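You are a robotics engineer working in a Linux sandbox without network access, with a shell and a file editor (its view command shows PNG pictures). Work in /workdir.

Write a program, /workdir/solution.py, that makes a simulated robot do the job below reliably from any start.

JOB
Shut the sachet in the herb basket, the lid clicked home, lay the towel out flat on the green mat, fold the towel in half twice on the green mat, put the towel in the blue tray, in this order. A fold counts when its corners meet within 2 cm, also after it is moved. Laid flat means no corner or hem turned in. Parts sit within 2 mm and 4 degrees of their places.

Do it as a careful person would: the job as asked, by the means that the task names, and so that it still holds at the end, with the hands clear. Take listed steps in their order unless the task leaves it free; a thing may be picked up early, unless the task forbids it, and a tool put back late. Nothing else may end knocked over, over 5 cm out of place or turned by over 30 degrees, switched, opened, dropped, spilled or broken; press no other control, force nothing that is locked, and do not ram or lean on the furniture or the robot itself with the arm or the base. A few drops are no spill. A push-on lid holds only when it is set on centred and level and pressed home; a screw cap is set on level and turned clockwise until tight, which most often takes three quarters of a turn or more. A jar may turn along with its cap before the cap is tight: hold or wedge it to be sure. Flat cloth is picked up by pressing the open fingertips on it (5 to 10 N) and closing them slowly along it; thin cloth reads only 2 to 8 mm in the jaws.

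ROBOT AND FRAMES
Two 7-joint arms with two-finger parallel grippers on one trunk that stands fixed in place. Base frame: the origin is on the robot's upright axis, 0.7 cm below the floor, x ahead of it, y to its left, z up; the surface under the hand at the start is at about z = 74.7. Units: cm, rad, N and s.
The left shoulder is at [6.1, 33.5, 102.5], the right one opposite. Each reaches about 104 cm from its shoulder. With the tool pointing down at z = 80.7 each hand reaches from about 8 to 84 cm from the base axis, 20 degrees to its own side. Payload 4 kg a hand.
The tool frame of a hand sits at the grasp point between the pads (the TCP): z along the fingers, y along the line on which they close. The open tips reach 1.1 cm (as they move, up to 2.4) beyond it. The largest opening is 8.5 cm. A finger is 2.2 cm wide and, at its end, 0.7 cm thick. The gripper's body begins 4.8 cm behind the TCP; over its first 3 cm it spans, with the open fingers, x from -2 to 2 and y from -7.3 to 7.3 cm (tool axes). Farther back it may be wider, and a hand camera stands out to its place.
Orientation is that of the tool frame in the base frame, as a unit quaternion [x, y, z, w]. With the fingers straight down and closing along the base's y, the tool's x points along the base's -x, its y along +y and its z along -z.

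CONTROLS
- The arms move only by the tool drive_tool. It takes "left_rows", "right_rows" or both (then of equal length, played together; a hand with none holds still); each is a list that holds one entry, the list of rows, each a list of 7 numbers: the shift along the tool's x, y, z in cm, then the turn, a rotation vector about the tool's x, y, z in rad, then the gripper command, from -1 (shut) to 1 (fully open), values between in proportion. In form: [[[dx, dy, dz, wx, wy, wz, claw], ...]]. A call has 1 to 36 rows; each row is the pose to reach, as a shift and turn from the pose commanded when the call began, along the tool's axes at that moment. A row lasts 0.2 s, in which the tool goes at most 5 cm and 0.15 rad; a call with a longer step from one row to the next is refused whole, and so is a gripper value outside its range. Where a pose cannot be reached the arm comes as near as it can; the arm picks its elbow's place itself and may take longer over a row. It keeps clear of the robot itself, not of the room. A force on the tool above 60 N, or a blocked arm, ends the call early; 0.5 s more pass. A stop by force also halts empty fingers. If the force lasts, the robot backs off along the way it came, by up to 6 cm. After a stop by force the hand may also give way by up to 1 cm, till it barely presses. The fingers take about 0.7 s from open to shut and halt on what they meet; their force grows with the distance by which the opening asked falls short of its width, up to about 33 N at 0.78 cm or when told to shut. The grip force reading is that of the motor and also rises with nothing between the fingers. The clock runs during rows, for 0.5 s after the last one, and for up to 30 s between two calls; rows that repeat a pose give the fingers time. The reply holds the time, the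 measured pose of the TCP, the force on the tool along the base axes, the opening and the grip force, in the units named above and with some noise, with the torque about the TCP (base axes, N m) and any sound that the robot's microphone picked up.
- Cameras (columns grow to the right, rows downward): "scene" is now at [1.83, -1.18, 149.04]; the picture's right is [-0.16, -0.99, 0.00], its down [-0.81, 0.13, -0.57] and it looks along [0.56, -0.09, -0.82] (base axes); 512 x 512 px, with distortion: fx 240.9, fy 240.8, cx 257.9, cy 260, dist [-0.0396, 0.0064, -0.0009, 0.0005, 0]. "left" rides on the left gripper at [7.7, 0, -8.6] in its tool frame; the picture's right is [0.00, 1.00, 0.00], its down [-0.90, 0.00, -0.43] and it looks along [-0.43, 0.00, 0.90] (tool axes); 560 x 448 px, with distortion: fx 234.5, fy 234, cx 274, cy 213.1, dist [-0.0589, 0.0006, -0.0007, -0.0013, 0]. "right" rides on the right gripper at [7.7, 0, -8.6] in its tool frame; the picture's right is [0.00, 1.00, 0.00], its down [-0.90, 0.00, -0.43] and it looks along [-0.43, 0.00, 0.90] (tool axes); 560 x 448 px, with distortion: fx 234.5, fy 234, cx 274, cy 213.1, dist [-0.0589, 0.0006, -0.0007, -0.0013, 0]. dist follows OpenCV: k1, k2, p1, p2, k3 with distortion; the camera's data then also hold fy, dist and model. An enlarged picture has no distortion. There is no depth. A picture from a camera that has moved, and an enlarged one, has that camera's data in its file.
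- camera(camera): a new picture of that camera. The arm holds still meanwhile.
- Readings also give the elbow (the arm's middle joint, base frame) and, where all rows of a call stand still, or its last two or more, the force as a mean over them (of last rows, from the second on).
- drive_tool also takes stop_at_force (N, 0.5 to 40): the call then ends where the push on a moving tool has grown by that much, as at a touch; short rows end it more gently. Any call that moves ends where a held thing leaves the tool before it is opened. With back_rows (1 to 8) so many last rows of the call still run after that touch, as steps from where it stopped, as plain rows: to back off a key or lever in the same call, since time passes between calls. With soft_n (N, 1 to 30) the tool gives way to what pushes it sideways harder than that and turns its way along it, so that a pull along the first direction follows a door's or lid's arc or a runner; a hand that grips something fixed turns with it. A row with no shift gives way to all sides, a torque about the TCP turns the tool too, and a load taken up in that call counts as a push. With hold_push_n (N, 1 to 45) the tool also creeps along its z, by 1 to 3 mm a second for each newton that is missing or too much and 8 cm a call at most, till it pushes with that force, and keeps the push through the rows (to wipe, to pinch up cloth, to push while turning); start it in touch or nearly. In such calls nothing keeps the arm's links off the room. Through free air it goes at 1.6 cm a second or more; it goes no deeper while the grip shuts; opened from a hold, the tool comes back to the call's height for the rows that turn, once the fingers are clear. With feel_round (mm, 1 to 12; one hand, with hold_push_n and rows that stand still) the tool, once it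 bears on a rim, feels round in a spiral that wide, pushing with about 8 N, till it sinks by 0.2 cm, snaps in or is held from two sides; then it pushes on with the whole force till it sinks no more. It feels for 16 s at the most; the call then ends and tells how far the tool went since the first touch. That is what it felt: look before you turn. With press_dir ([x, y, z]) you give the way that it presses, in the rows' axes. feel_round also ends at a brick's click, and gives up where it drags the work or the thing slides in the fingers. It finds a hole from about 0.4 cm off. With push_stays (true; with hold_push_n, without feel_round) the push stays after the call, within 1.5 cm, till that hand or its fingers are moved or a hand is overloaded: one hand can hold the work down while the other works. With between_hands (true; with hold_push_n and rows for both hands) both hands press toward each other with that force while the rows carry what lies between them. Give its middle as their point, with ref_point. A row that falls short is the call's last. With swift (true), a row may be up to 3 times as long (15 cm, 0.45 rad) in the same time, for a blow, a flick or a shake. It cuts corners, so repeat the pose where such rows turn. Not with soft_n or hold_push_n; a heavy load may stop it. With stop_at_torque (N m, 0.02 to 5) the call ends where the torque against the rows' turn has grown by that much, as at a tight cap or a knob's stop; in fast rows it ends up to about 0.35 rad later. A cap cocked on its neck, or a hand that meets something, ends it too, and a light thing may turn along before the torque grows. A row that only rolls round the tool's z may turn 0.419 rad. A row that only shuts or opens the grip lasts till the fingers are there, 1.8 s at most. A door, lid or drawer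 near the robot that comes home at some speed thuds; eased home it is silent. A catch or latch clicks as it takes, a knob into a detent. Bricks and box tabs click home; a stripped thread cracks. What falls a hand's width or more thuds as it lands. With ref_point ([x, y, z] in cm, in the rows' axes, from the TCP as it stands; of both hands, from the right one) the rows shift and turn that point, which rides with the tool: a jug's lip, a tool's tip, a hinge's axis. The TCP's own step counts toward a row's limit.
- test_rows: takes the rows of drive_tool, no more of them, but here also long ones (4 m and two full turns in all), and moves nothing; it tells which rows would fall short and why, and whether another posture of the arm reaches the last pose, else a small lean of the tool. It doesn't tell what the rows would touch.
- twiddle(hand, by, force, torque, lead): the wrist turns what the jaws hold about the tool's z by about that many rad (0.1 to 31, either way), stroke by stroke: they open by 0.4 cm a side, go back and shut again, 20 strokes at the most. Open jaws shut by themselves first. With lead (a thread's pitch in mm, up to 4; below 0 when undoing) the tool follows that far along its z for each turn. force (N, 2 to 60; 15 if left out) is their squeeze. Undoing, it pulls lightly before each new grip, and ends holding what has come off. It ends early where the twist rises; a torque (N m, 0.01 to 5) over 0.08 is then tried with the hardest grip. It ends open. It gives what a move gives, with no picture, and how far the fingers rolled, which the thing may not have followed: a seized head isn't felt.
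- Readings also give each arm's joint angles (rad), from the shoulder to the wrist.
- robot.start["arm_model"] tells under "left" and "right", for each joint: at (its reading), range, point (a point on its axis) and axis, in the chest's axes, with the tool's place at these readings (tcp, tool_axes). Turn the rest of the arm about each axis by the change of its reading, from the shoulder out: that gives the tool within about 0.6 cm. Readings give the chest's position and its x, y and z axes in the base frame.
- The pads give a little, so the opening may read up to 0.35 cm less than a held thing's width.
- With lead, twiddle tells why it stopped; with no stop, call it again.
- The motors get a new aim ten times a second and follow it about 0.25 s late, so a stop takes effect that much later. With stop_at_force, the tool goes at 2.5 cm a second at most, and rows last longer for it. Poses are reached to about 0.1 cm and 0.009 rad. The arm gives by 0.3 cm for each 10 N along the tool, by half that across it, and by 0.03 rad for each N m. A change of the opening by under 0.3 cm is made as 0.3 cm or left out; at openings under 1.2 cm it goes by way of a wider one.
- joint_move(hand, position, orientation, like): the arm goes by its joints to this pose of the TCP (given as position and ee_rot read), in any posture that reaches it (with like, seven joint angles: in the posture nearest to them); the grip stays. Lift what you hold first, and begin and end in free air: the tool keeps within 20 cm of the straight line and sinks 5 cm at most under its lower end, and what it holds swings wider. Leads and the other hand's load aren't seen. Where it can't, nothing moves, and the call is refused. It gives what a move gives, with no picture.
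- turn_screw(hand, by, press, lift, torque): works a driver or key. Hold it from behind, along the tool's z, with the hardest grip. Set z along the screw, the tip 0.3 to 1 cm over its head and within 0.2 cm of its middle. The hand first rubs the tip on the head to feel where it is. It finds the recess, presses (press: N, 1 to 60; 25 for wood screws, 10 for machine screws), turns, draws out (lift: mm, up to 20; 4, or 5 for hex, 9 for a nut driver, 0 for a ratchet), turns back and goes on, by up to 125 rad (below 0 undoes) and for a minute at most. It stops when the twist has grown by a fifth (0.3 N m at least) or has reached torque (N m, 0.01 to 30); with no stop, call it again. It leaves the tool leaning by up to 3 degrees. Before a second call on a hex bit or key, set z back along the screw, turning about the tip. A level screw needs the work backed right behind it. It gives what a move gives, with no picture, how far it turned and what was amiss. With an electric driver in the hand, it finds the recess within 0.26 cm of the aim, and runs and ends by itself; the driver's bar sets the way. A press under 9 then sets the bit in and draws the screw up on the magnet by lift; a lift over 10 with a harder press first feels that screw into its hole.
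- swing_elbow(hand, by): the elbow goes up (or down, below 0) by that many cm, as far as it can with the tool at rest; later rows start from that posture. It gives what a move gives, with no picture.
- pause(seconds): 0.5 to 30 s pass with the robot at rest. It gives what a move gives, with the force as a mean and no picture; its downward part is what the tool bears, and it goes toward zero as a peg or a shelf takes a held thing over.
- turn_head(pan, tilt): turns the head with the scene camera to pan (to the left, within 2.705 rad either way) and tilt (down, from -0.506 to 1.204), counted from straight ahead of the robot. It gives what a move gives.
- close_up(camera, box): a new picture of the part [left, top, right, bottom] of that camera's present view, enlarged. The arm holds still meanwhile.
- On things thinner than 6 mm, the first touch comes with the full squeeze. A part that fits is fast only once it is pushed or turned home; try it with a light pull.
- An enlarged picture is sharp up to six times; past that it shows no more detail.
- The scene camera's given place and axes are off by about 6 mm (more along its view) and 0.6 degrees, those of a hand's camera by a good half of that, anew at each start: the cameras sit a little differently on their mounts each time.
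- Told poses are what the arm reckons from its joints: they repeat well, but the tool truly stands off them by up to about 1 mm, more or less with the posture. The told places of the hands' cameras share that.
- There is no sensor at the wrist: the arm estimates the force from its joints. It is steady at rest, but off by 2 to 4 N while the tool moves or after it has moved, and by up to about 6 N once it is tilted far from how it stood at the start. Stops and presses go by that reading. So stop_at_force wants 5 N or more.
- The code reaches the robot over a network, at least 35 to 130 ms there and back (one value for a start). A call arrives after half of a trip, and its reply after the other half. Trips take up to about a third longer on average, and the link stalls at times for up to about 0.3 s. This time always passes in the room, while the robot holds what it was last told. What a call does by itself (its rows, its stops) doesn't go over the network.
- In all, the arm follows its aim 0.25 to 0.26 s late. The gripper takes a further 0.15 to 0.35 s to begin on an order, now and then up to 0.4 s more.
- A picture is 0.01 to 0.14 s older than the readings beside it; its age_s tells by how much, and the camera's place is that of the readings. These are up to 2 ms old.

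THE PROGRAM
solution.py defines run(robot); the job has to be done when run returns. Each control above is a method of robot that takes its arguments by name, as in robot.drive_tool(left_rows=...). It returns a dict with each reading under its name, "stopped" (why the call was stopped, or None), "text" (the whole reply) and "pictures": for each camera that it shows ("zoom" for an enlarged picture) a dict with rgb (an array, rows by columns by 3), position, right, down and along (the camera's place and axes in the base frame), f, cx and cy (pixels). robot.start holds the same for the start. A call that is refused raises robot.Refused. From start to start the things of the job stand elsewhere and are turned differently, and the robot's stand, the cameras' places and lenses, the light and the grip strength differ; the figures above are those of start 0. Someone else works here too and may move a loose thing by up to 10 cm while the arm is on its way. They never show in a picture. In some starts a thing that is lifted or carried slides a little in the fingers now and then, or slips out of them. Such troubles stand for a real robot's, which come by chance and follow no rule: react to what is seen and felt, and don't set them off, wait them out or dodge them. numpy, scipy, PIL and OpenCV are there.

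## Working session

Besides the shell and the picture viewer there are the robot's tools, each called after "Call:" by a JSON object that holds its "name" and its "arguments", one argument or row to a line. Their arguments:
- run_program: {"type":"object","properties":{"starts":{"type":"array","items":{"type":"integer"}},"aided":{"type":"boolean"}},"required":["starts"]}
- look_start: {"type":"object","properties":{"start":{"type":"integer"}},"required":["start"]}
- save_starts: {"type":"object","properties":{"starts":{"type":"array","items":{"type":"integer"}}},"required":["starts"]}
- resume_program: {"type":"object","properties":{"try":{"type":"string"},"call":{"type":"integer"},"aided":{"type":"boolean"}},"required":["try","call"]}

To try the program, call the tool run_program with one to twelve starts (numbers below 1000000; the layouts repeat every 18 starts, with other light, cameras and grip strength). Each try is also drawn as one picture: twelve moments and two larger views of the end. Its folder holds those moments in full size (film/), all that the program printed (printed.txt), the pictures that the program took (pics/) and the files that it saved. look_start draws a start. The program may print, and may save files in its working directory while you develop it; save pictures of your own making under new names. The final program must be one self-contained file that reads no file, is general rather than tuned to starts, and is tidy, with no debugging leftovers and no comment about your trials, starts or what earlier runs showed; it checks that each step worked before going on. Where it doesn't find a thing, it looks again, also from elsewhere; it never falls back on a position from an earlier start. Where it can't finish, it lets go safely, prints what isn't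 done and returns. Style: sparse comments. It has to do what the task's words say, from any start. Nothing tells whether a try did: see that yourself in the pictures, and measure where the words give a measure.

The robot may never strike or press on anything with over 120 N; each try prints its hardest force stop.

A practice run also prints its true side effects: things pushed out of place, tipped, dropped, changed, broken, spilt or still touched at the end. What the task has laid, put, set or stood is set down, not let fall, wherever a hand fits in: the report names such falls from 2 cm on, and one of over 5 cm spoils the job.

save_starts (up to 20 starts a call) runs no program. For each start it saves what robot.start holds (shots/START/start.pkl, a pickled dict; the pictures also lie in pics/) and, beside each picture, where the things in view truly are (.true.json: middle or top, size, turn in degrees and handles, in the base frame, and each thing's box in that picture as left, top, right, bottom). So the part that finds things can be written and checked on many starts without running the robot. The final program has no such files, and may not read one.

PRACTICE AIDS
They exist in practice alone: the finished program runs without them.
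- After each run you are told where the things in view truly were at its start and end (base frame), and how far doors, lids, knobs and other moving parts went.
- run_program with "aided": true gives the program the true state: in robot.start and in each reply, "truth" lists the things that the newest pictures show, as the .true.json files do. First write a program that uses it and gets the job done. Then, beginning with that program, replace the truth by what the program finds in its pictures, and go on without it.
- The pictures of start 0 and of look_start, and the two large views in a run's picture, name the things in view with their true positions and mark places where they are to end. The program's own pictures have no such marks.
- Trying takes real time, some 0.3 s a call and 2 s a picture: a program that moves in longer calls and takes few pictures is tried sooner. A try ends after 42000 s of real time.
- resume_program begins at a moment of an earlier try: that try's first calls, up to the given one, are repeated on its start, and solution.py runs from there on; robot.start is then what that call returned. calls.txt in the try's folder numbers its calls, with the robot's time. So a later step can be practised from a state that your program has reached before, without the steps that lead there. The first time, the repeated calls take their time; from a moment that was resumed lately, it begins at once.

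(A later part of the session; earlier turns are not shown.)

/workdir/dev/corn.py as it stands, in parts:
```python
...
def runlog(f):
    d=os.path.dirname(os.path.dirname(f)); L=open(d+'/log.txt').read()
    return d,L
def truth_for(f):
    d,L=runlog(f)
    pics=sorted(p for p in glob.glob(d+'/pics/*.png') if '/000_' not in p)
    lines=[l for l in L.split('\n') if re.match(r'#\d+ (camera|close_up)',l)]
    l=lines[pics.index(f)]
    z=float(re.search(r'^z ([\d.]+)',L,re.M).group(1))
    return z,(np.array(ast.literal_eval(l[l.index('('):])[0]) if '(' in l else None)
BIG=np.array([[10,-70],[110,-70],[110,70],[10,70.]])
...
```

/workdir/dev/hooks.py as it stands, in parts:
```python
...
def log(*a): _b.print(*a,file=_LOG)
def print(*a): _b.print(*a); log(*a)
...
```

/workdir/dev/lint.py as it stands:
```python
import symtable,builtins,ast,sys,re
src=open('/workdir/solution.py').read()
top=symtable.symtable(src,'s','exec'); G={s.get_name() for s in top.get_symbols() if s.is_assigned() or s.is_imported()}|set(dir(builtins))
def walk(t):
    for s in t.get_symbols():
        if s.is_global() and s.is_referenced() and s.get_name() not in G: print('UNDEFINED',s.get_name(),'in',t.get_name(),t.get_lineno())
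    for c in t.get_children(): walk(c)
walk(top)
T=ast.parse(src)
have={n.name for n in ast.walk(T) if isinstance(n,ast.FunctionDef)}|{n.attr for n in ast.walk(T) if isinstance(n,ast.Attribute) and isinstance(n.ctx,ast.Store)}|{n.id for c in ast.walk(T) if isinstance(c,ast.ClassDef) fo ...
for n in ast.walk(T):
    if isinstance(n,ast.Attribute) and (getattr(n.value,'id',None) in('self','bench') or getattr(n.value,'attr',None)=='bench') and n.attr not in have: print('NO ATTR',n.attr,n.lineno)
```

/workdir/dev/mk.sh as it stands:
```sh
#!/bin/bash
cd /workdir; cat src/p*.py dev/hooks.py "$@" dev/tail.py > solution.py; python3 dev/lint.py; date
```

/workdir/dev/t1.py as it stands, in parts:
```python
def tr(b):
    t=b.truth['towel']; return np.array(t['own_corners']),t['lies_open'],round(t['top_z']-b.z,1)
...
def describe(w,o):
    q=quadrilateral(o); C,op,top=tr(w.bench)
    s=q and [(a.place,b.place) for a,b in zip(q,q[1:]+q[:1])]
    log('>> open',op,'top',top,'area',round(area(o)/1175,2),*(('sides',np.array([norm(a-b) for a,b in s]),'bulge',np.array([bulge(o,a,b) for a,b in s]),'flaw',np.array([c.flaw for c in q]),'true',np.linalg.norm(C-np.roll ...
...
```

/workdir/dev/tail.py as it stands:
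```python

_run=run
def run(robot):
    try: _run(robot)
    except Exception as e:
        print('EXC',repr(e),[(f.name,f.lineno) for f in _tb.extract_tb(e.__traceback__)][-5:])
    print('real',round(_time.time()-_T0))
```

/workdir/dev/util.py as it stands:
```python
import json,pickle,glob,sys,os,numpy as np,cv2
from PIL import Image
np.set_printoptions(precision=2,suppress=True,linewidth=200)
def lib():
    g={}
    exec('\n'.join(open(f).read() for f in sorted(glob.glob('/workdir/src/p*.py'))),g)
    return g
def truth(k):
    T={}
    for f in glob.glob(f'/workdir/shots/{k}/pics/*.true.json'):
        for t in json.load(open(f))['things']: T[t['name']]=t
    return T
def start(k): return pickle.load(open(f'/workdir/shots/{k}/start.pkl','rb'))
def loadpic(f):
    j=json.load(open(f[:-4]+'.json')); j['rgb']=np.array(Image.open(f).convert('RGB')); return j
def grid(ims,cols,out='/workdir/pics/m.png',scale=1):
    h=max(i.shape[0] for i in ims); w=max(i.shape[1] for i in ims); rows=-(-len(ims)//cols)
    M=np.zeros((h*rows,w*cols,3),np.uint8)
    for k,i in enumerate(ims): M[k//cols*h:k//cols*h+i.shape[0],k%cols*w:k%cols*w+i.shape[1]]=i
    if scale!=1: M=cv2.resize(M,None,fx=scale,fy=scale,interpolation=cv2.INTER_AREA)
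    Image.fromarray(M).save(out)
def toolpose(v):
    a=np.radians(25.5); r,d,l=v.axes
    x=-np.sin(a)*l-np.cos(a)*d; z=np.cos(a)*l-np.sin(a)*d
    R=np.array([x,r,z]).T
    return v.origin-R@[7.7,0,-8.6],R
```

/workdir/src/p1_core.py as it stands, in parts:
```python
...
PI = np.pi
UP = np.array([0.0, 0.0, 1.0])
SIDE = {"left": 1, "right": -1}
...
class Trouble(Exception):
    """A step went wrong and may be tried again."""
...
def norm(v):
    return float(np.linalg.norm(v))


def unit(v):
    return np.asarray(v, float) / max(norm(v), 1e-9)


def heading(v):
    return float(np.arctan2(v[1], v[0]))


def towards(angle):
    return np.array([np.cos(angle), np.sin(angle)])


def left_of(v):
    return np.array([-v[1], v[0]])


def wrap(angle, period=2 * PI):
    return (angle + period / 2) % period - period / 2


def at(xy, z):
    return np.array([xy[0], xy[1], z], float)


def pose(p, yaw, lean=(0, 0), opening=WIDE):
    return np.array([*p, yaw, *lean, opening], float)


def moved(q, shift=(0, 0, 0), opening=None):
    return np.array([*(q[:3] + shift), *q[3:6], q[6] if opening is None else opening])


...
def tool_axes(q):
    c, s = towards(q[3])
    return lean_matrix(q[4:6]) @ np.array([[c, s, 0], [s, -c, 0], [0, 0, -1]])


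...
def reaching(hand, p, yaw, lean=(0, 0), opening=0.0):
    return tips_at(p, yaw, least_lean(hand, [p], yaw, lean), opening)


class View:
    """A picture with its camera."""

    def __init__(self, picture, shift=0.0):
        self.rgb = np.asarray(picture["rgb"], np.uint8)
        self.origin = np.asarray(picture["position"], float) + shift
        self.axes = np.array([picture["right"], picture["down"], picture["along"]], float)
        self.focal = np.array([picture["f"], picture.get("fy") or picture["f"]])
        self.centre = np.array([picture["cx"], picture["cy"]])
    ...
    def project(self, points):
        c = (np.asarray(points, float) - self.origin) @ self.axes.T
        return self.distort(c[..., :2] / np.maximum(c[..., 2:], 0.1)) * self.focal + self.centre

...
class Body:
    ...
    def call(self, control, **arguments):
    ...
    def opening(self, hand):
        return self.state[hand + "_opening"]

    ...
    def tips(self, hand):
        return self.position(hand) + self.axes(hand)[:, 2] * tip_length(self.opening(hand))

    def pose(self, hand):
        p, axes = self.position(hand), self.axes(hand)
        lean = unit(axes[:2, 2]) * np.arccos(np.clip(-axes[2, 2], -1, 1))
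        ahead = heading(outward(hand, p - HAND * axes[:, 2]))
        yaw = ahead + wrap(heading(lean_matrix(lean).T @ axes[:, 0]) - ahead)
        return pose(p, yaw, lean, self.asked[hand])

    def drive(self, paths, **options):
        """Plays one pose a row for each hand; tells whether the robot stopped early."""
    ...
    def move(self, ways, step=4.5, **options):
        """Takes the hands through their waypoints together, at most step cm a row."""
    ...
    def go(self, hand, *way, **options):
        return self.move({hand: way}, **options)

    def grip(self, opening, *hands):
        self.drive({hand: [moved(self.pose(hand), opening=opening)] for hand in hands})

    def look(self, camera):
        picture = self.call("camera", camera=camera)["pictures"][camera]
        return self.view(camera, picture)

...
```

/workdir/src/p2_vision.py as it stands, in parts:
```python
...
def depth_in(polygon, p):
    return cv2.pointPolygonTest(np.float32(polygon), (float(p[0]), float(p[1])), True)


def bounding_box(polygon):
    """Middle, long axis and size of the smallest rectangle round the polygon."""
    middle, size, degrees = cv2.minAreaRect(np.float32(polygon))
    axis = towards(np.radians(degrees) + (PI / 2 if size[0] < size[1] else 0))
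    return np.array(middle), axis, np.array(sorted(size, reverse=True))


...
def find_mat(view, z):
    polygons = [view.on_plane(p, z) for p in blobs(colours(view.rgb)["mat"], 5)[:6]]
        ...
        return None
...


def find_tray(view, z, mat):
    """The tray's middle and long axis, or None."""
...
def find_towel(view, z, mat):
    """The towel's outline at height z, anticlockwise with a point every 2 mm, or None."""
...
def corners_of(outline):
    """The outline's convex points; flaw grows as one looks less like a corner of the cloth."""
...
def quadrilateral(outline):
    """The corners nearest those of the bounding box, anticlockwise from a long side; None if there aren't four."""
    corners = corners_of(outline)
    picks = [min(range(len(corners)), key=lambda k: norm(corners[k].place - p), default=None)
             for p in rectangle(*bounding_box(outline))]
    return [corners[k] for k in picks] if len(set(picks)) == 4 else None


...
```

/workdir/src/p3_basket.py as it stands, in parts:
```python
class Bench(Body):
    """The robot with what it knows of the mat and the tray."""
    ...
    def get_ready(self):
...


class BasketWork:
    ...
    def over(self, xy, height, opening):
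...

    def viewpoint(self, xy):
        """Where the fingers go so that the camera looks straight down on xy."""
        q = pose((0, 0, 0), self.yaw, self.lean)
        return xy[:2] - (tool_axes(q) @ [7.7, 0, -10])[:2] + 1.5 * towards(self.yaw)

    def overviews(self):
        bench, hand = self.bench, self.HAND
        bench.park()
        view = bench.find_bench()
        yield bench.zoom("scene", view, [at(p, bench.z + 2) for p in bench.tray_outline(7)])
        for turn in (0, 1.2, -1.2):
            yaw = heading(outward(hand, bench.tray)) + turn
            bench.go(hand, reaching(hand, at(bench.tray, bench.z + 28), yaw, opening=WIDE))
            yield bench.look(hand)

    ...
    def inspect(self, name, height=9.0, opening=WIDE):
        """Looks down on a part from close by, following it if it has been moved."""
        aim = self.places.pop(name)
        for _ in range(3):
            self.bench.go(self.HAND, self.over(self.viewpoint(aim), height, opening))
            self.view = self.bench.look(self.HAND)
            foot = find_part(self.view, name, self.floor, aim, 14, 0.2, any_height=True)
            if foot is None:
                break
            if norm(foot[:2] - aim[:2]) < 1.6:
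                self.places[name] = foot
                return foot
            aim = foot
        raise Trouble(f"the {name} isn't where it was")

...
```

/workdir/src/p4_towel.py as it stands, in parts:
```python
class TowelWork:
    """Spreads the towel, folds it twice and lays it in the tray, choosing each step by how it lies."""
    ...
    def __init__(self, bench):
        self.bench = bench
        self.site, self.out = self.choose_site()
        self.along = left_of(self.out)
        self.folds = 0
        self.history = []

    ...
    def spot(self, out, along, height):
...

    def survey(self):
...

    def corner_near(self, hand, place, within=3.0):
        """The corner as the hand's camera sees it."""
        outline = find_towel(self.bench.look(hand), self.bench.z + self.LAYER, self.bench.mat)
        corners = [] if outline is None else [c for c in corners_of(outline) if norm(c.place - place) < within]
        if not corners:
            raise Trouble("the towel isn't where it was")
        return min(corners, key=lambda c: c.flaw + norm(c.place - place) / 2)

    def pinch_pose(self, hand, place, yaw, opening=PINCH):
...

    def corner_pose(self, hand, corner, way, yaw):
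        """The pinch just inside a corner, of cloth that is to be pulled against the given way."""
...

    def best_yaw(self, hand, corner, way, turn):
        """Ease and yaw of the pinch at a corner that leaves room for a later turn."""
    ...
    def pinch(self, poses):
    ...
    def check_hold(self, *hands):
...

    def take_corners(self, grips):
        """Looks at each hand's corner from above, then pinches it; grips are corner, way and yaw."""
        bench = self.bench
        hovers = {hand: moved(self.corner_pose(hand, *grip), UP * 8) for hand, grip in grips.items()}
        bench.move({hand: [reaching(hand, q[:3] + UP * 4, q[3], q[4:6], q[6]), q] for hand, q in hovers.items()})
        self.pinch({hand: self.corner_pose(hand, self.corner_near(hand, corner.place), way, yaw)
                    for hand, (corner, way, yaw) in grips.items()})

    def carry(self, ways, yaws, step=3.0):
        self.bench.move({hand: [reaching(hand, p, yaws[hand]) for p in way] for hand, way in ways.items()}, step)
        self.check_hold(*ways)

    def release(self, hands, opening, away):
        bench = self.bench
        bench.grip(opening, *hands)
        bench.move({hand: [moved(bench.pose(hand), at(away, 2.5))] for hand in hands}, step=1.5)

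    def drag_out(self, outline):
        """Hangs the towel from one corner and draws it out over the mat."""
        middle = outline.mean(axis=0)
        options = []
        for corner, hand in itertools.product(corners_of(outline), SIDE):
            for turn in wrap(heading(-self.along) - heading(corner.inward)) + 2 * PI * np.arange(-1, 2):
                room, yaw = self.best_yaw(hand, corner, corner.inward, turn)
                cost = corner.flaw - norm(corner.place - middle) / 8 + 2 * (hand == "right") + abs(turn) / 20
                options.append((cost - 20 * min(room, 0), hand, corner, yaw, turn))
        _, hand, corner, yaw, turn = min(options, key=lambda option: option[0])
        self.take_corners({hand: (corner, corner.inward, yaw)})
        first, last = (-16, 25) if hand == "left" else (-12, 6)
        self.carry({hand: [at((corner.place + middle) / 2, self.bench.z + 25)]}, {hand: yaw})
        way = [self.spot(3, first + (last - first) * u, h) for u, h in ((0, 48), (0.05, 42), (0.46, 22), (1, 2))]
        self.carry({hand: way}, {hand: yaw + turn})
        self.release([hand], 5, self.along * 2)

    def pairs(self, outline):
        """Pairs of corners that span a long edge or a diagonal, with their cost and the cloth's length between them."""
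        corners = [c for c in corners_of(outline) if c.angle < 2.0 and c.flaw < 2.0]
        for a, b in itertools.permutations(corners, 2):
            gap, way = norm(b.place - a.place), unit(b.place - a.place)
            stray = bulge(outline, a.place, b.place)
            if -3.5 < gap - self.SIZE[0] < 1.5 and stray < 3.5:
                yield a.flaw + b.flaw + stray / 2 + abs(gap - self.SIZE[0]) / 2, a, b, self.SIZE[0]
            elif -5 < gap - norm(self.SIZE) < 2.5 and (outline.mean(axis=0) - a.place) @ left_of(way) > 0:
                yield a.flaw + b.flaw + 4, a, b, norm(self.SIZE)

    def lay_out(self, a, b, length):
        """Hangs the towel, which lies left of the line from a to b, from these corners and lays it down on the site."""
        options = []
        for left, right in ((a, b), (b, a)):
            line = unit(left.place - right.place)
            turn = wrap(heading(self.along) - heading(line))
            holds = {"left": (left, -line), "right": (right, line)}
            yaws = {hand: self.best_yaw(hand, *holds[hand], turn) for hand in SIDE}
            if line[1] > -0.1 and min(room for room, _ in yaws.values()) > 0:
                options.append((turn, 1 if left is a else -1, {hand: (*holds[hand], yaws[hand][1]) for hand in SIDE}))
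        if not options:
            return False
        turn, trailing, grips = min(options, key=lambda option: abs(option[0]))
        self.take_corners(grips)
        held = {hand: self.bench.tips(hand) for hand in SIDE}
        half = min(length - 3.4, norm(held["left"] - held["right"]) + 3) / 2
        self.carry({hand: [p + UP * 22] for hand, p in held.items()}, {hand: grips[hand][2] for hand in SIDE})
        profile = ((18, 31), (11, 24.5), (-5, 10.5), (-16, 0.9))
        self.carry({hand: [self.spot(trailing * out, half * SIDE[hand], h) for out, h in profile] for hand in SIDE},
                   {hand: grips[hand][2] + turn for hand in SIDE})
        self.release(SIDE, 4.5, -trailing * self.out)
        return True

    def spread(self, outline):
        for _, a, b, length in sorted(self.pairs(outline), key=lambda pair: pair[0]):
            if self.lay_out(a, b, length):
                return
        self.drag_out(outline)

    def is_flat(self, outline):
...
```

View /workdir/pics/m.png

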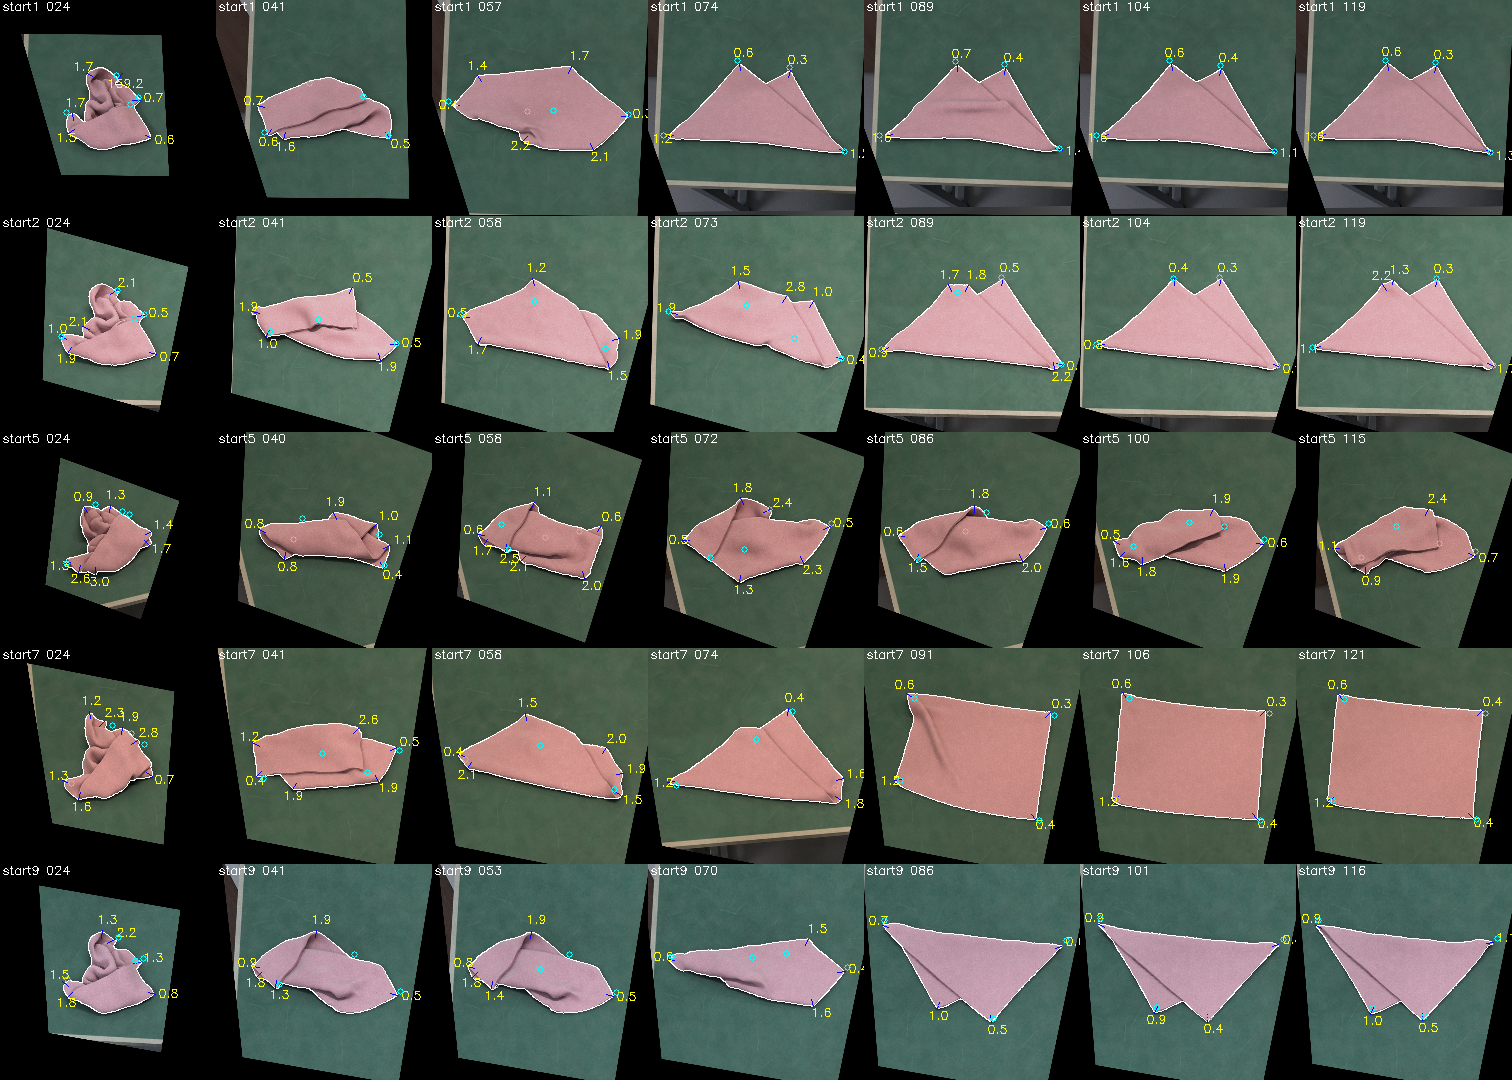

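```bash
cd /workdir && cat > dev/pinches.py <<'E'
import re,sys,glob
for d in sorted(glob.glob(f'/workdir/runs/{sys.argv[1]}_*'),key=lambda s:int(s.split('start')[1])):
    L=open(d+'/log.txt').read().split('\n'); out=[]
    for i,l in enumerate(L):
        if l.startswith('>> take'):
            prev=None
            for j in range(i+1,min(i+12,len(L))):
                if L[j].startswith('>>'): break
                m=re.findall(r'F\[[^\]]*, ([-\d.]+)\] o=([\d.]+) g=([\d.]+)',L[j]); t=re.search(r't=([\d.]+)',L[j])
                if m and float(m[0][1])<2.5:
                    nx=L[j+1]
                    out.append(f"({float(t[1])-prev:.0f}s "+' & '.join(f'F{float(a):.0f} o{b} g{float(c):.0f}' for a,b,c in m)+(' X' if 'left the' in nx or nx.startswith('>>') else '')+')'); break
                if t: prev=float(t[1])
    print(d.split('start')[1],*out)
E
python3 dev/pinches.py 034; cat > dev/dbg.py <<'E'
import sys; sys.path.insert(0,'/workdir/dev')
from corn import *
def work(f):
    z,C=truth_for(f); v=View(loadpic(f)); o=find_towel(v,z+.45,BIG)
    d,L=runlog(f)
    class R: start={}
    b=Bench(R); b.z=z; s=View(loadpic(sorted(glob.glob(d+'/pics/*scene.png'))[1])); b.mat=find_mat(s,z); b.tray,b.tray_axis=find_tray(s,z,b.mat)
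    return TowelWork(b),o,C
if __name__=='__main__':
  for f in sys.argv[1:]:
    w,o,C=work(f)
    for c,a,b,l in w.pairs(o):
        line=unit(a.place-b.place); left,right=(a,b) if line[1]>0 else (b,a); line=unit(left.place-right.place); turn=wrap(heading(w.along)-heading(line))
        print(round(c,1),a.place,b.place,round(norm(a.place-b.place),1),np.array(w.best_yaw('left',left,-line,turn)),np.array(w.best_yaw('right',right,line,turn)))
    print([(c.place.round(1).tolist(),round(c.angle,1)) for c in corners_of(o)],C)
E
python3 dev/dbg.py runs/034_start1/pics/074_zoom.png runs/034_start9/pics/086_zoom.png
```

```text
0 (6s F11 o0.23 g4 X) (7s F10 o0.04 g5 X) (6s F9 o0.19 g5 X) (7s F9 o0.27 g6 X) (7s F8 o0.23 g7 X) (3s F11 o0.19 g32)
1 (3s F11 o0.4 g44) (2s F5 o0.36 g44) (4s F10 o0.36 g44 & F7 o0.36 g44) (3s F8 o0.44 g44 & F3 o0.36 g44) (2s F7 o0.44 g44 & F3 o0.27 g44) (11s F8 o0.44 g44 & F2 o0.27 g20)
2 (3s F11 o0.56 g15) (7s F7 o0.6 g4) (3s F9 o0.4 g25) (7s F8 o0.6 g8 & F8 o0.44 g22) (3s F12 o0.48 g25 & F7 o0.48 g15) (6s F11 o0.52 g17 & F6 o0.6 g11)
3 (3s F11 o0.35 g41) (3s F9 o0.35 g41)
4 (6s F10 o0.19 g6 X) (6s F8 o0.36 g6) (6s F10 o0.79 g12)
5 (6s F6 o0.65 g14) (6s F11 o0.31 g12) (2s F10 o0.72 g21) (2s F9 o0.67 g20) (2s F10 o0.6 g20) (2s F10 o0.6 g20)
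6
7 (6s F8 o0.59 g17) (3s F7 o0.36 g32) (3s F10 o0.36 g31 & F9 o0.76 g24) (2s F12 o0.79 g28 & F6 o0.43 g32) (6s F9 o0.43 g12 & F6 o0.43 g31) (2s F9 o0.36 g32 & F5 o0.49 g20)
8 (6s F8 o0.84 g4) (6s F7 o0.24 g3 X) (2s F6 o0.43 g25) (6s F7 o0.48 g18 & F10 o0.6 g12) (3s F10 o0.48 g26 & F6 o0.48 g26) (3s F7 o0.48 g26 & F7 o0.48 g27)
9 (3s F9 o0.73 g27) (7s F6 o0.0 g12 X) (2s F6 o0.36 g33) (3s F5 o0.45 g33 & F7 o0.39 g32) (2s F5 o0.53 g21 & F5 o0.45 g32) (7s F7 o0.48 g33 & F1 o0.31 g33)
10 (7s F8 o0.08 g6 X) (6s F8 o0.08 g5 X) (10s F9 o0.46 g3 X) (7s F5 o0.27 g5 X) (7s F8 o0.0 g9 X) (6s F9 o0.0 g7 X)
11 (6s F10 o0.2 g4 X) (6s F11 o0.23 g7 X) (6s F10 o0.29 g9) (2s F8 o0.43 g15) (3s F9 o0.52 g16 & F6 o0.41 g24) (3s F8 o0.55 g17 & F5 o0.43 g24)
6.4 [36.67 45.89] [32.63 -4.02] 50.1 [0.06 1.49] [0.04 1.49]
[([57.3, 25.7], np.float64(1.7)), ([36.7, 45.9], np.float64(0.9)), ([32.6, -4.0], np.float64(0.8)), ([55.4, 11.6], np.float64(1.5))] [[37.  46.5 75.1]
 [58.3 26.3 74.4]
 [32.5 -3.3 75.8]
 [56.  11.9 74.8]]
5.3 [ 66.75 -15.52] [72.54 34.46] 50.3 [0.06 1.46] [0.04 1.46]
[([72.5, 34.5], np.float64(1.0)), ([49.3, 19.1], np.float64(1.8)), ([45.6, 4.0], np.float64(1.6)), ([66.7, -15.5], np.float64(1.0))] [[ 72.8  33.2  75.9]
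 [ 50.4  18.4  75.6]
 [ 67.7 -16.5  75.5]
 [ 46.7   3.5  74.8]]
```

```bash
cd /workdir && grep -h -B1 -E "o=0\.[2-9]" runs/007_start0/printed.txt runs/017_start0/printed.txt | grep -A1 -E "o=(3\.[45]|4\.[78])" | cut -c1-170 | head -12; sed -n 27,29p runs/034_start0/log.txt | cut -c1-150; cat > dev/t2.py <<'E'
VERBOSE=True
def run(robot):
    b=Bench(robot); h='left'; b.asked[h]=3.5; q=b.pose(h)
    def test():
        b.call('pause',seconds=1); print(b.opening(h),b.state['left_gripper_force'])
        b.drive({h:[moved(b.pose(h),UP*k) for k in (1,2,3,4)]})
        b.look(h)
    b.grip(1.95,h); b.look(h); b.grip(0,h); b.look(h); test()
E
dev/mk.sh dev/t2.py
```

```text
#8 t=59.1  | L [67.83, 28.18, 77.36] F[-1.3, -0.5, 4.3] o=3.53 g=0.5 | R [67.4, -8.02, 77.3] F[-1.4, -0.3, 3.6] o=3.53 g=0.4 
#9 t=65.5  | L [67.91, 28.17, 77.44] F[-0.4, -0.4, 3.8] o=0.34 g=9.9 | R [67.49, -7.9, 77.45] F[-0.4, 0.8, 4.8] o=0.34 g=11.6 
--
#2 t=59.2 | L [67.74, 27.78, 77.34] F[-1.7, 0.1, 6.0] o=3.53 g=0.6 | R [67.32, -7.65, 77.28] F[-2.0, -0.1, 4.3] o=3.53 g=0.5 
#3 t=61.5 | L [67.88, 27.64, 77.82] F[-2.6, -1.0, 12.4] o=0.42 g=32.7 | R [67.35, -7.6, 77.35] F[-1.0, -0.9, 6.1] o=0.42 g=33.0 
--
#15 t=76.5 | L [47.25, -5.88, 78.0] F[0.6, 1.1, -0.1] o=4.71 g=0.1 
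#16 t=79.7 | L [47.51, -6.05, 77.85] F[-2.0, 1.4, 10.3] o=0.91 g=30.8 
#23 t=51.0 | L [41.7, 21.63, 77.43] F[-0.81, -1.27, 11.08] o=0.23 g=3.5
#24 t=52.0 | L [42.7, 21.03, 83.98] F[-0.7, 0.5, 0.0] o=0.0 g=26.5 stopped in row 3 (left hand): the held thing left the tool
>> a move ended early: stopped in row 3 (left hand): the held thing left the tool; the commanded pose is now the measured one
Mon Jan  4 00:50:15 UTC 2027
```

Call:
{"name": "resume_program", "arguments": {
  "try": "034_start0",
  "call": 22,
  "aided": true
}}

```text
start 0: the program ran to its end; ended at 51 s after 7 calls; force stops 0; side effects: none; picture: runs/035_start0/film.png
truly, at the start (base frame, cm): herb sachet middle [60.9, -36.9, 76.7], turned -93.0 degrees; basket lid middle [61.1, -29.1, 76.5], turned -93.0 degrees; towel middle [52.4, 12.3, 77.1], its own corners [[62.6, 17.8, 77.7], [58.8, 6.2, 75.0], [58.5, 8.2, 75.6], [40.7, 23.3, 75.0]], 26% lying open; green mat top [67.2, -9.9, 74.7], turned -93.0 degrees; return tray top [48.0, -36.0, 75.1], turned -93.0 degrees; blue tray middle [48.0, -36.0, 76.5], turned -93.0 degrees; herb basket middle [60.8, -44.3, 77.3], turned -93.0 degrees
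truly, at the end (base frame, cm): herb sachet middle [60.9, -36.9, 76.7], turned -93.0 degrees; basket lid middle [61.1, -29.1, 76.5], turned -93.0 degrees; towel middle [52.3, 12.3, 77.1], its own corners [[62.6, 17.8, 77.7], [58.8, 6.2, 75.0], [58.6, 8.2, 75.9], [40.8, 23.7, 75.0]], 26% lying open; green mat top [67.2, -9.9, 74.7], turned -93.0 degrees; return tray top [48.0, -36.0, 75.1], turned -93.0 degrees; blue tray middle [48.0, -36.0, 76.5], turned -93.0 degrees; herb basket middle [60.8, -44.3, 77.3], turned -93.0 degrees
#1 t=46.2 | L [41.67, 21.64, 77.45] F[-1.28, -1.17, 8.89] o=1.86 g=1.3
#3 t=47.9 | L [41.7, 21.62, 77.45] F[-1.43, 0.48, 10.23] o=0.0 g=26.6
#5 t=49.5
0.0 26.3
#6 t=50.5 | L [41.53, 21.67, 80.17] F[0.6, 0.9, -0.1] o=0.0 g=26.0 stopped in row 4 (left hand): the held thing left the tool
real 77
```

```bash
cd /workdir && python3 - <<'E'
import sys; sys.path.insert(0,'dev')
from util import *
fs=[f for f in sorted(glob.glob('runs/034_start0/pics/*left.png'))][2:3]+sorted(glob.glob('runs/035_start0/pics/*left.png'))
print(fs)
grid([cv2.resize(np.array(Image.open(f).convert('RGB'))[150:350,170:380],None,fx=1.5,fy=1.5,interpolation=cv2.INTER_CUBIC) for f in fs],5)
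E
```

```text
['runs/034_start0/pics/025_left.png', 'runs/035_start0/pics/031_left.png', 'runs/035_start0/pics/034_left.png', 'runs/035_start0/pics/037_left.png']
```

View /workdir/pics/m.png

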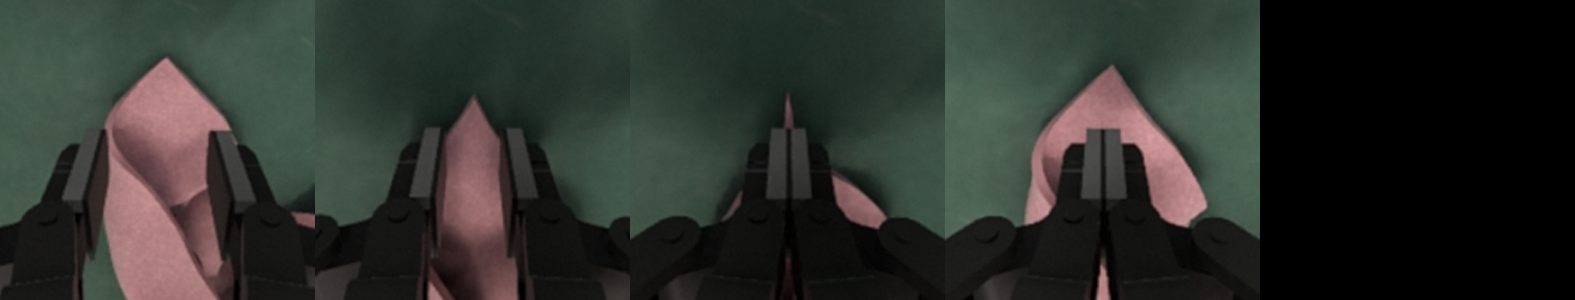

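```bash
cd /workdir && python3 - <<'E'
import sys; sys.path.insert(0,'dev')
from corn import *
fs=[sorted(glob.glob(f'runs/034_start{s}/pics/*{h}.png'))[-1] for s,h in ((3,'left'),(3,'right'),(4,'left'),(4,'right'),(6,'left'),(7,'left'))]
ims=[]
for f in fs:
    v=View(loadpic(f)); im=v.rgb.copy(); z,C=truth_for(f)
    o=find_towel(v,z+.45,BIG)
    if o is not None:
        cv2.polylines(im,[v.project(np.c_[o,np.full(len(o),z+.45)]).astype(int)],True,(255,255,255),1)
        for c in corners_of(o): cv2.circle(im,tuple(v.project(at(c.place,z+.45)).astype(int).tolist()),4,(255,255,0),1)
    ims.append(im)
grid(ims,3,scale=0.75)
E
```

```text
(no output)
```

View /workdir/pics/m.png

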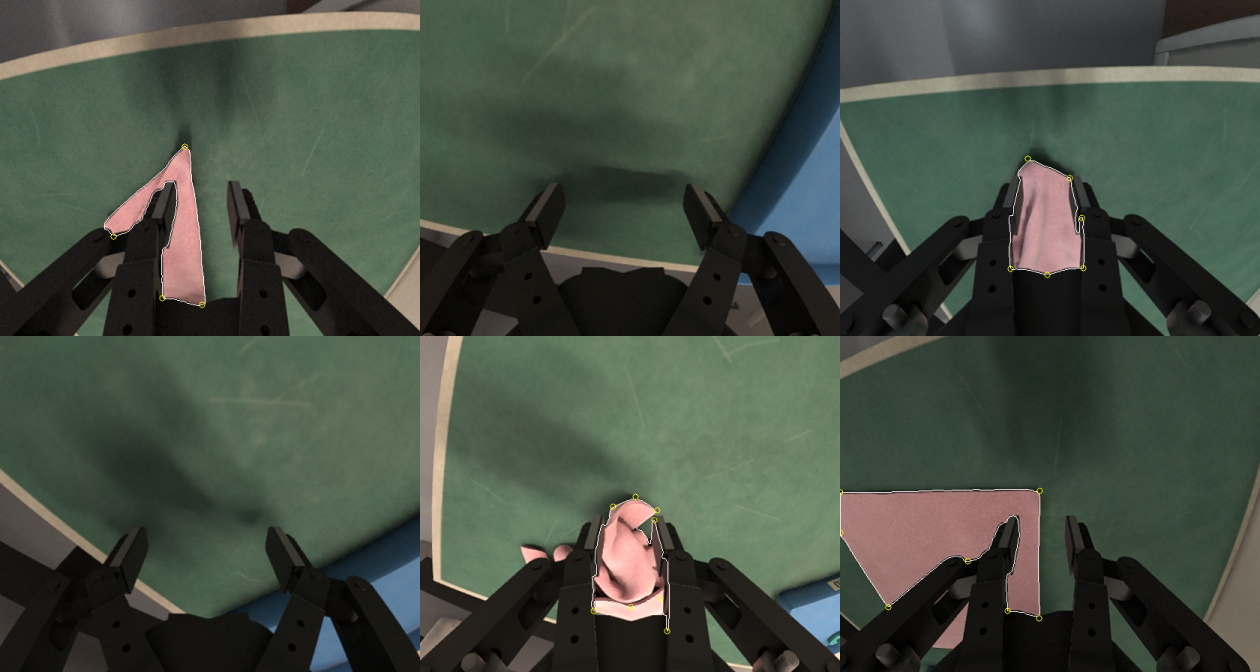

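```bash
cd /workdir && python3 - <<'E'
p=open('src/p2_vision.py').read()
p=p.replace("    return np.array(middle), axis, np.array(sorted(size, reverse=True))","    return np.array(middle), axis * np.copysign(1, axis[1]), np.array(sorted(size, reverse=True))")
p=p.replace('"""Middle, long axis and size of','"""Middle, long axis (leftward) and size of')
p=p.replace('''"""The corners nearest those of the bounding box, anticlockwise from a long side; None if there aren't four."""''','''"""The near left, near right, far right and far left corner; None if there aren't four."""''')
open('src/p2_vision.py','w').write(p)

p=open('src/p1_core.py').read()
p=p.replace('''class View:''','''def over_view(q, place):
    """The pose shifted so that the hand's camera looks about straight down on the place."""
    camera = q[:3] + tool_axes(q) @ [7.7, 0, -8.6]
    return moved(q, at(place[:2] + 1.5 * towards(q[3]) - camera[:2], 0))


class View:''',1)
open('src/p1_core.py','w').write(p)

p=open('src/p3_basket.py').read()
a=p.index('    def viewpoint(self'); b=p.index('    def overviews')
p=p[:a]+p[b:]
p=p.replace("self.over(self.viewpoint(aim), height, opening)","over_view(self.over(aim, height, opening), aim)")
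open('src/p3_basket.py','w').write(p)

p=open('src/p4_towel.py').read()
def sub(start,end,new):
    global p
    a=p.index('    def '+start); b=p.index('    def '+end) if end else len(p)
    p=p[:a]+new+p[b:]
p=p.replace("within=3.0","within=6.0").replace("< 0.12:","< 0.2:").replace("self.history = []","self.tried = []\n        self.dragged = False")
sub('take_corners','carry','''    def take_corners(self, grips):
        """Looks at each hand's corner from above, then pinches it; grips are corner, way and yaw."""
        self.pinch({hand: self.corner_pose(hand, corner, *grips[hand][1:])
                    for hand, corner in self.inspect(grips).items()})

    def inspect(self, grips):
        corners = {hand: grip[0] for hand, grip in grips.items()}
        for _ in range(3):
            ways = {}
            for hand, corner in corners.items():
                yaw = grips[hand][2]
                q = reaching(hand, at(corner.place - 6 * towards(yaw), self.bench.z + 9), yaw, opening=self.PINCH)
                ways[hand] = [over_view(q, corner.place)]
            self.bench.move(ways)
            before, corners = corners, {hand: self.corner_near(hand, c.place) for hand, c in corners.items()}
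            if all(norm(corners[hand].place - before[hand].place) < 2.5 for hand in grips):
                return corners
        raise Trouble("the towel's corner isn't clear")

''')
sub('drag_out','lay_out','''    def drag_out(self, outline):
        """Hangs the towel from one corner and draws it out over the mat, which leaves another corner at its tail."""
        middle = outline.mean(axis=0)
        options = []
        for corner, hand, side in itertools.product(corners_of(outline), SIDE, (-1, 1)):
            way = towards(heading(corner.inward) + side * min(corner.angle, 1.7) / 2)
            prominence = (middle - corner.place) @ self.along if self.dragged else norm(middle - corner.place)
            cost = corner.flaw - prominence / 8 + self.staleness(corner) + 2 * (hand == "right")
            for turn in wrap(heading(-self.along) - heading(corner.inward)) + 2 * PI * np.arange(-1, 2):
                room, yaw = self.best_yaw(hand, corner, way, turn)
                options.append((cost + abs(turn) / 20 - 20 * min(room, 0) - room, hand, (corner, way, yaw), turn))
        _, hand, (corner, way, yaw), turn = min(options, key=lambda option: option[0])
        self.tried.append(corner.place)
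        self.take_corners({hand: (corner, way, yaw)})
        first, last = (-16, 25) if hand == "left" else (-12, 6)
        self.dragged = False
        self.carry({hand: [at((corner.place + middle) / 2, self.bench.z + 25)]}, {hand: yaw})
        way = [self.spot(3, first + (last - first) * u, h) for u, h in ((0, 48), (0.05, 42), (0.46, 22), (1, 1.2))]
        self.carry({hand: way}, {hand: yaw + turn})
        self.release([hand], 5, self.along * 2)
        self.dragged, self.tried = True, []

    def staleness(self, corner):
        return 1.5 * sum(norm(corner.place - place) < 3 for place in self.tried)

    def pairs(self, outline):
        """Pairs of corners that span a long edge or a diagonal, with their cost and the cloth's length between them."""
        corners = [c for c in corners_of(outline) if c.angle < 2.1 and c.flaw < 2.0]
        for a, b in itertools.permutations(corners, 2):
            gap, way = norm(b.place - a.place), unit(b.place - a.place)
            if (outline.mean(axis=0) - a.place) @ left_of(way) < 0:
                continue
            cost = a.flaw + b.flaw + self.staleness(a) + self.staleness(b)
            depths = np.array([depth_in(outline, p) for p in np.linspace(a.place, b.place, 40)])
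            askew = [abs(wrap(heading(c.inward) - side * c.angle / 2 - heading(side * way))) for c, side in ((a, 1), (b, -1))]
            if -3.5 < gap - self.SIZE[0] < 3 and depths.min() > -3.5 and min(askew) < 0.25 and max(askew) < 0.7:
                yield cost + np.mean(abs(depths)) / 3 + abs(gap - self.SIZE[0]) / 3, a, b, self.SIZE[0]
            elif -4 < gap - norm(self.SIZE) < 4:
                yield cost + 4, a, b, norm(self.SIZE)

''')
p=p.replace('''        self.take_corners(grips)
        held =''','''        self.tried += [a.place, b.place]
        self.take_corners(grips)
        self.dragged = False
        held =''')
p=p.replace('''        self.release(SIDE, 4.5, -trailing * self.out)
''','''        self.release(SIDE, 4.5, -trailing * self.out)
        self.tried = []
''')
p=p.replace('''        for _, a, b, length in sorted(self.pairs(outline), key=lambda pair: pair[0]):
            if self.lay_out''','''        for cost, a, b, length in sorted(self.pairs(outline), key=lambda pair: pair[0]):
            if cost < 8 and self.lay_out''')
p+='''
    def fold(self, targets, way, length, top, height, aim):
        """Carries the held end over in an arc till it lies on the other end, whose corners it looks at on the way."""
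        bench = self.bench
        starts = {hand: bench.pose(hand) for hand in targets}
        grips = {hand: bench.tips(hand)[:2] for hand in targets}
        for part in (range(1, 7), range(7, 9)):
            ways = {}
            for hand, target in targets.items():
                flap = length - (target - grips[hand]) @ way
                end = target - flap * way + aim[hand]
                ways[hand] = []
                for k in part:
                    u = (1 - np.cos(PI * k / 8)) / 4 + k / 16
                    rise = 0.2 + (height - 0.2) * u + top * abs(np.sin(PI * k / 8)) ** 0.8
                    lean = starts[hand][4:6] * (1 - k / 8) - way * 0.35 * max(0, k - 2) / 6
                    ways[hand].append(reaching(hand, at(grips[hand] + (end - grips[hand]) * u, bench.z + rise),
                                               starts[hand][3], lean))
            bench.move(ways, step=3)
            self.check_hold(*targets)
            if part[-1] < 8:
                targets = {hand: self.corner_near(hand, target, 4).place for hand, target in targets.items()}

    def fold_lengthwise(self, near_left, near_right, far_right, far_left):
        along = unit(near_left.place - near_right.place + far_left.place - far_right.place)
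        way = left_of(along)
        holds = {"left": (far_left, -along), "right": (far_right, along)}
        self.take_corners({hand: (*hold, self.best_yaw(hand, *hold, 0)[1]) for hand, hold in holds.items()})
        aim = {hand: along * (1.15 - 1.9 * side) + way * (0.6 + 0.6 * side) for hand, side in SIDE.items()}
        self.fold({"left": near_left.place, "right": near_right.place}, way, self.SIZE[1], 9, 1.8, aim)
        self.release(SIDE, 5, way)

    def fold_across(self, near_left, near_right, far_right, far_left):
        bench, hand = self.bench, "left"
        way = unit(near_left.place - near_right.place)
        out = -left_of(way)
        corner = self.inspect({hand: (near_right, way, heading(out))})[hand]
        q = self.pinch_pose(hand, corner.place + 6 * out + 3.7 * way, heading(out), 4.8)
        bench.go(hand, moved(q, UP * 4), moved(q, UP * 1.15))
        bench.drive({hand: [moved(bench.pose(hand), opening=w) for w in (4.8, 4.8, 4.8, 3.8, 2.8, 1.8, 0)]},
                    hold_push_n=8)
        if bench.opening(hand) < 0.65:
            raise Trouble("the fingers didn't get both layers")
        self.fold({hand: near_left.place}, way, self.SIZE[0], 13, 3.0, {hand: 6.5 * out - 0.3 * way})
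        bench.grip(7.5, hand)
        bench.go(hand, moved(bench.pose(hand), at(6 * way, 1.5)))
'''
open('src/p4_towel.py','w').write(p)

p=open('dev/t1.py').read()
p=p[:p.index('def run(')]
p+='''_cn=TowelWork.corner_near
def cn(s,hand,place,*a):
    c=_cn(s,hand,place,*a); C=tr(s.bench)[0]; k=np.linalg.norm(C[:,:2]-c.place,axis=1).argmin()
    log('corner',hand,k,'err',c.place-C[k,:2],'prior',place-C[k,:2],'h',round(C[k,2]-s.bench.z,1),'flaw',round(c.flaw,1),'tips',s.bench.tips(hand))
    return c
TowelWork.corner_near=cn
def order(w):
    C=tr(w.bench)[0][:,:2]; m=C.mean(0)
    return [int(np.argmax((C-m)@(w.along*a+w.out*o))) for a,o in ((1,-1),(-1,-1),(-1,1),(1,1))]
def rel(w,K,tag,o=None):
    C=tr(w.bench)[0][K]
    f=lambda d:'(%.1f %.1f %.1f)'%(d[:2]@w.out,d[:2]@w.along,d[2])
    s=f(C[3]-C[0])+f(C[2]-C[1]) if tag=='F1' else ''.join(f(C[k]-C[0]) for k in (3,2,1))+' max %.1f'%max(norm((a-b)[:2]) for a in C for b in C)
    log('>>',tag,s,'top',tr(w.bench)[2],'' if o is None else bounding_box(o)[2])
'''
open('dev/tl.py','w').write(p)
open('dev/t1.py','w').write('''def run(robot):
    b=Bench(robot); b.get_ready()
    log('z',round(b.z,2),b.mount_error['left'],b.mount_error['right'])
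    w=TowelWork(b); log('site',w.site,round(heading(w.out),1))
    for k in range(10):
        o=w.survey(); describe(w,o)
        if w.is_flat(o): print('flat after',k); break
        if k==9: return
        try: w.spread(o)
        except Trouble as e:
            log('>>',e)
            b.grip(5,*SIDE)
    K=order(w)
    w.fold_lengthwise(*quadrilateral(o)); o=w.survey(); rel(w,K,'F1',o)
    w.fold_across(*quadrilateral(o)); o=w.survey(); rel(w,K,'F2',o)
''')
E
cat > dev/sum.sh <<'E'
#!/bin/bash
cd /workdir; r=${1:-$(ls runs | tail -1 | cut -c1-3)}
for d in $(ls -d runs/${r}_* | sort -t t -k3 -n); do echo -n "${d#*start}: "; grep -E '^>>|left the tool|^EXC|trying again' $d/log.txt | grep -v -E "ended early: stopped.*left the" | sed -E 's/>> open ([0-9.]+) top.*/[\1]/; s/>> take//; s/.*left the tool.*/SLIP/; s/.*the towel isn.t in the fingers.*/EMPTY/; s/.*the towel isn.t where it was.*/MOVED/; s/>> //; s/:c//g; s/\+[01]\.[0-9]//g' | tr '\n' ' ' | tr -s ' '; echo; done; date
E
chmod +x dev/sum.sh; dev/mk.sh dev/tl.py dev/t1.py; python3 dev/dbg.py runs/034_start1/pics/074_zoom.png runs/034_start9/pics/086_zoom.png runs/034_start2/pics/{089,119}_zoom.png | grep -v -E "^\[|^ \["
```

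```text
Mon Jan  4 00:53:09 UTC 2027
6.4 [36.67 45.89] [32.63 -4.02] 50.1 [0.06 1.49] [0.04 1.49]
2.7 [32.63 -4.02] [57.34 25.69] 38.6 [0.06 0.88] [0.04 0.88]
2.6 [55.35 11.59] [36.67 45.89] 39.1 [0.06 2.07] [0.04 2.07]
2.1 [72.54 34.46] [45.56  4.05] 40.7 [0.06 0.85] [0.04 0.85]
3.0 [49.3  19.06] [ 66.75 -15.52] 38.7 [0.06 2.04] [0.04 2.04]
5.3 [ 66.75 -15.52] [72.54 34.46] 50.3 [0.06 1.46] [0.04 1.46]
5.7 [38.98 34.86] [ 35.   -15.52] 50.5 [0.06 1.49] [ 0.06 -1.65]
2.3 [59.12  1.11] [38.98 34.86] 39.3 [0.06 2.11] [ 0.06 -1.03]
2.1 [58.63  0.72] [39.36 35.17] 39.5 [0.06 2.08] [ 0.06 -1.06]
6.8 [39.36 35.17] [ 34.48 -15.02] 50.4 [0.06 1.47] [ 0.06 -1.67]
4.8 [ 34.48 -15.02] [58.2  12.99] 36.7 [0.06 0.87] [0.04 0.87]
```

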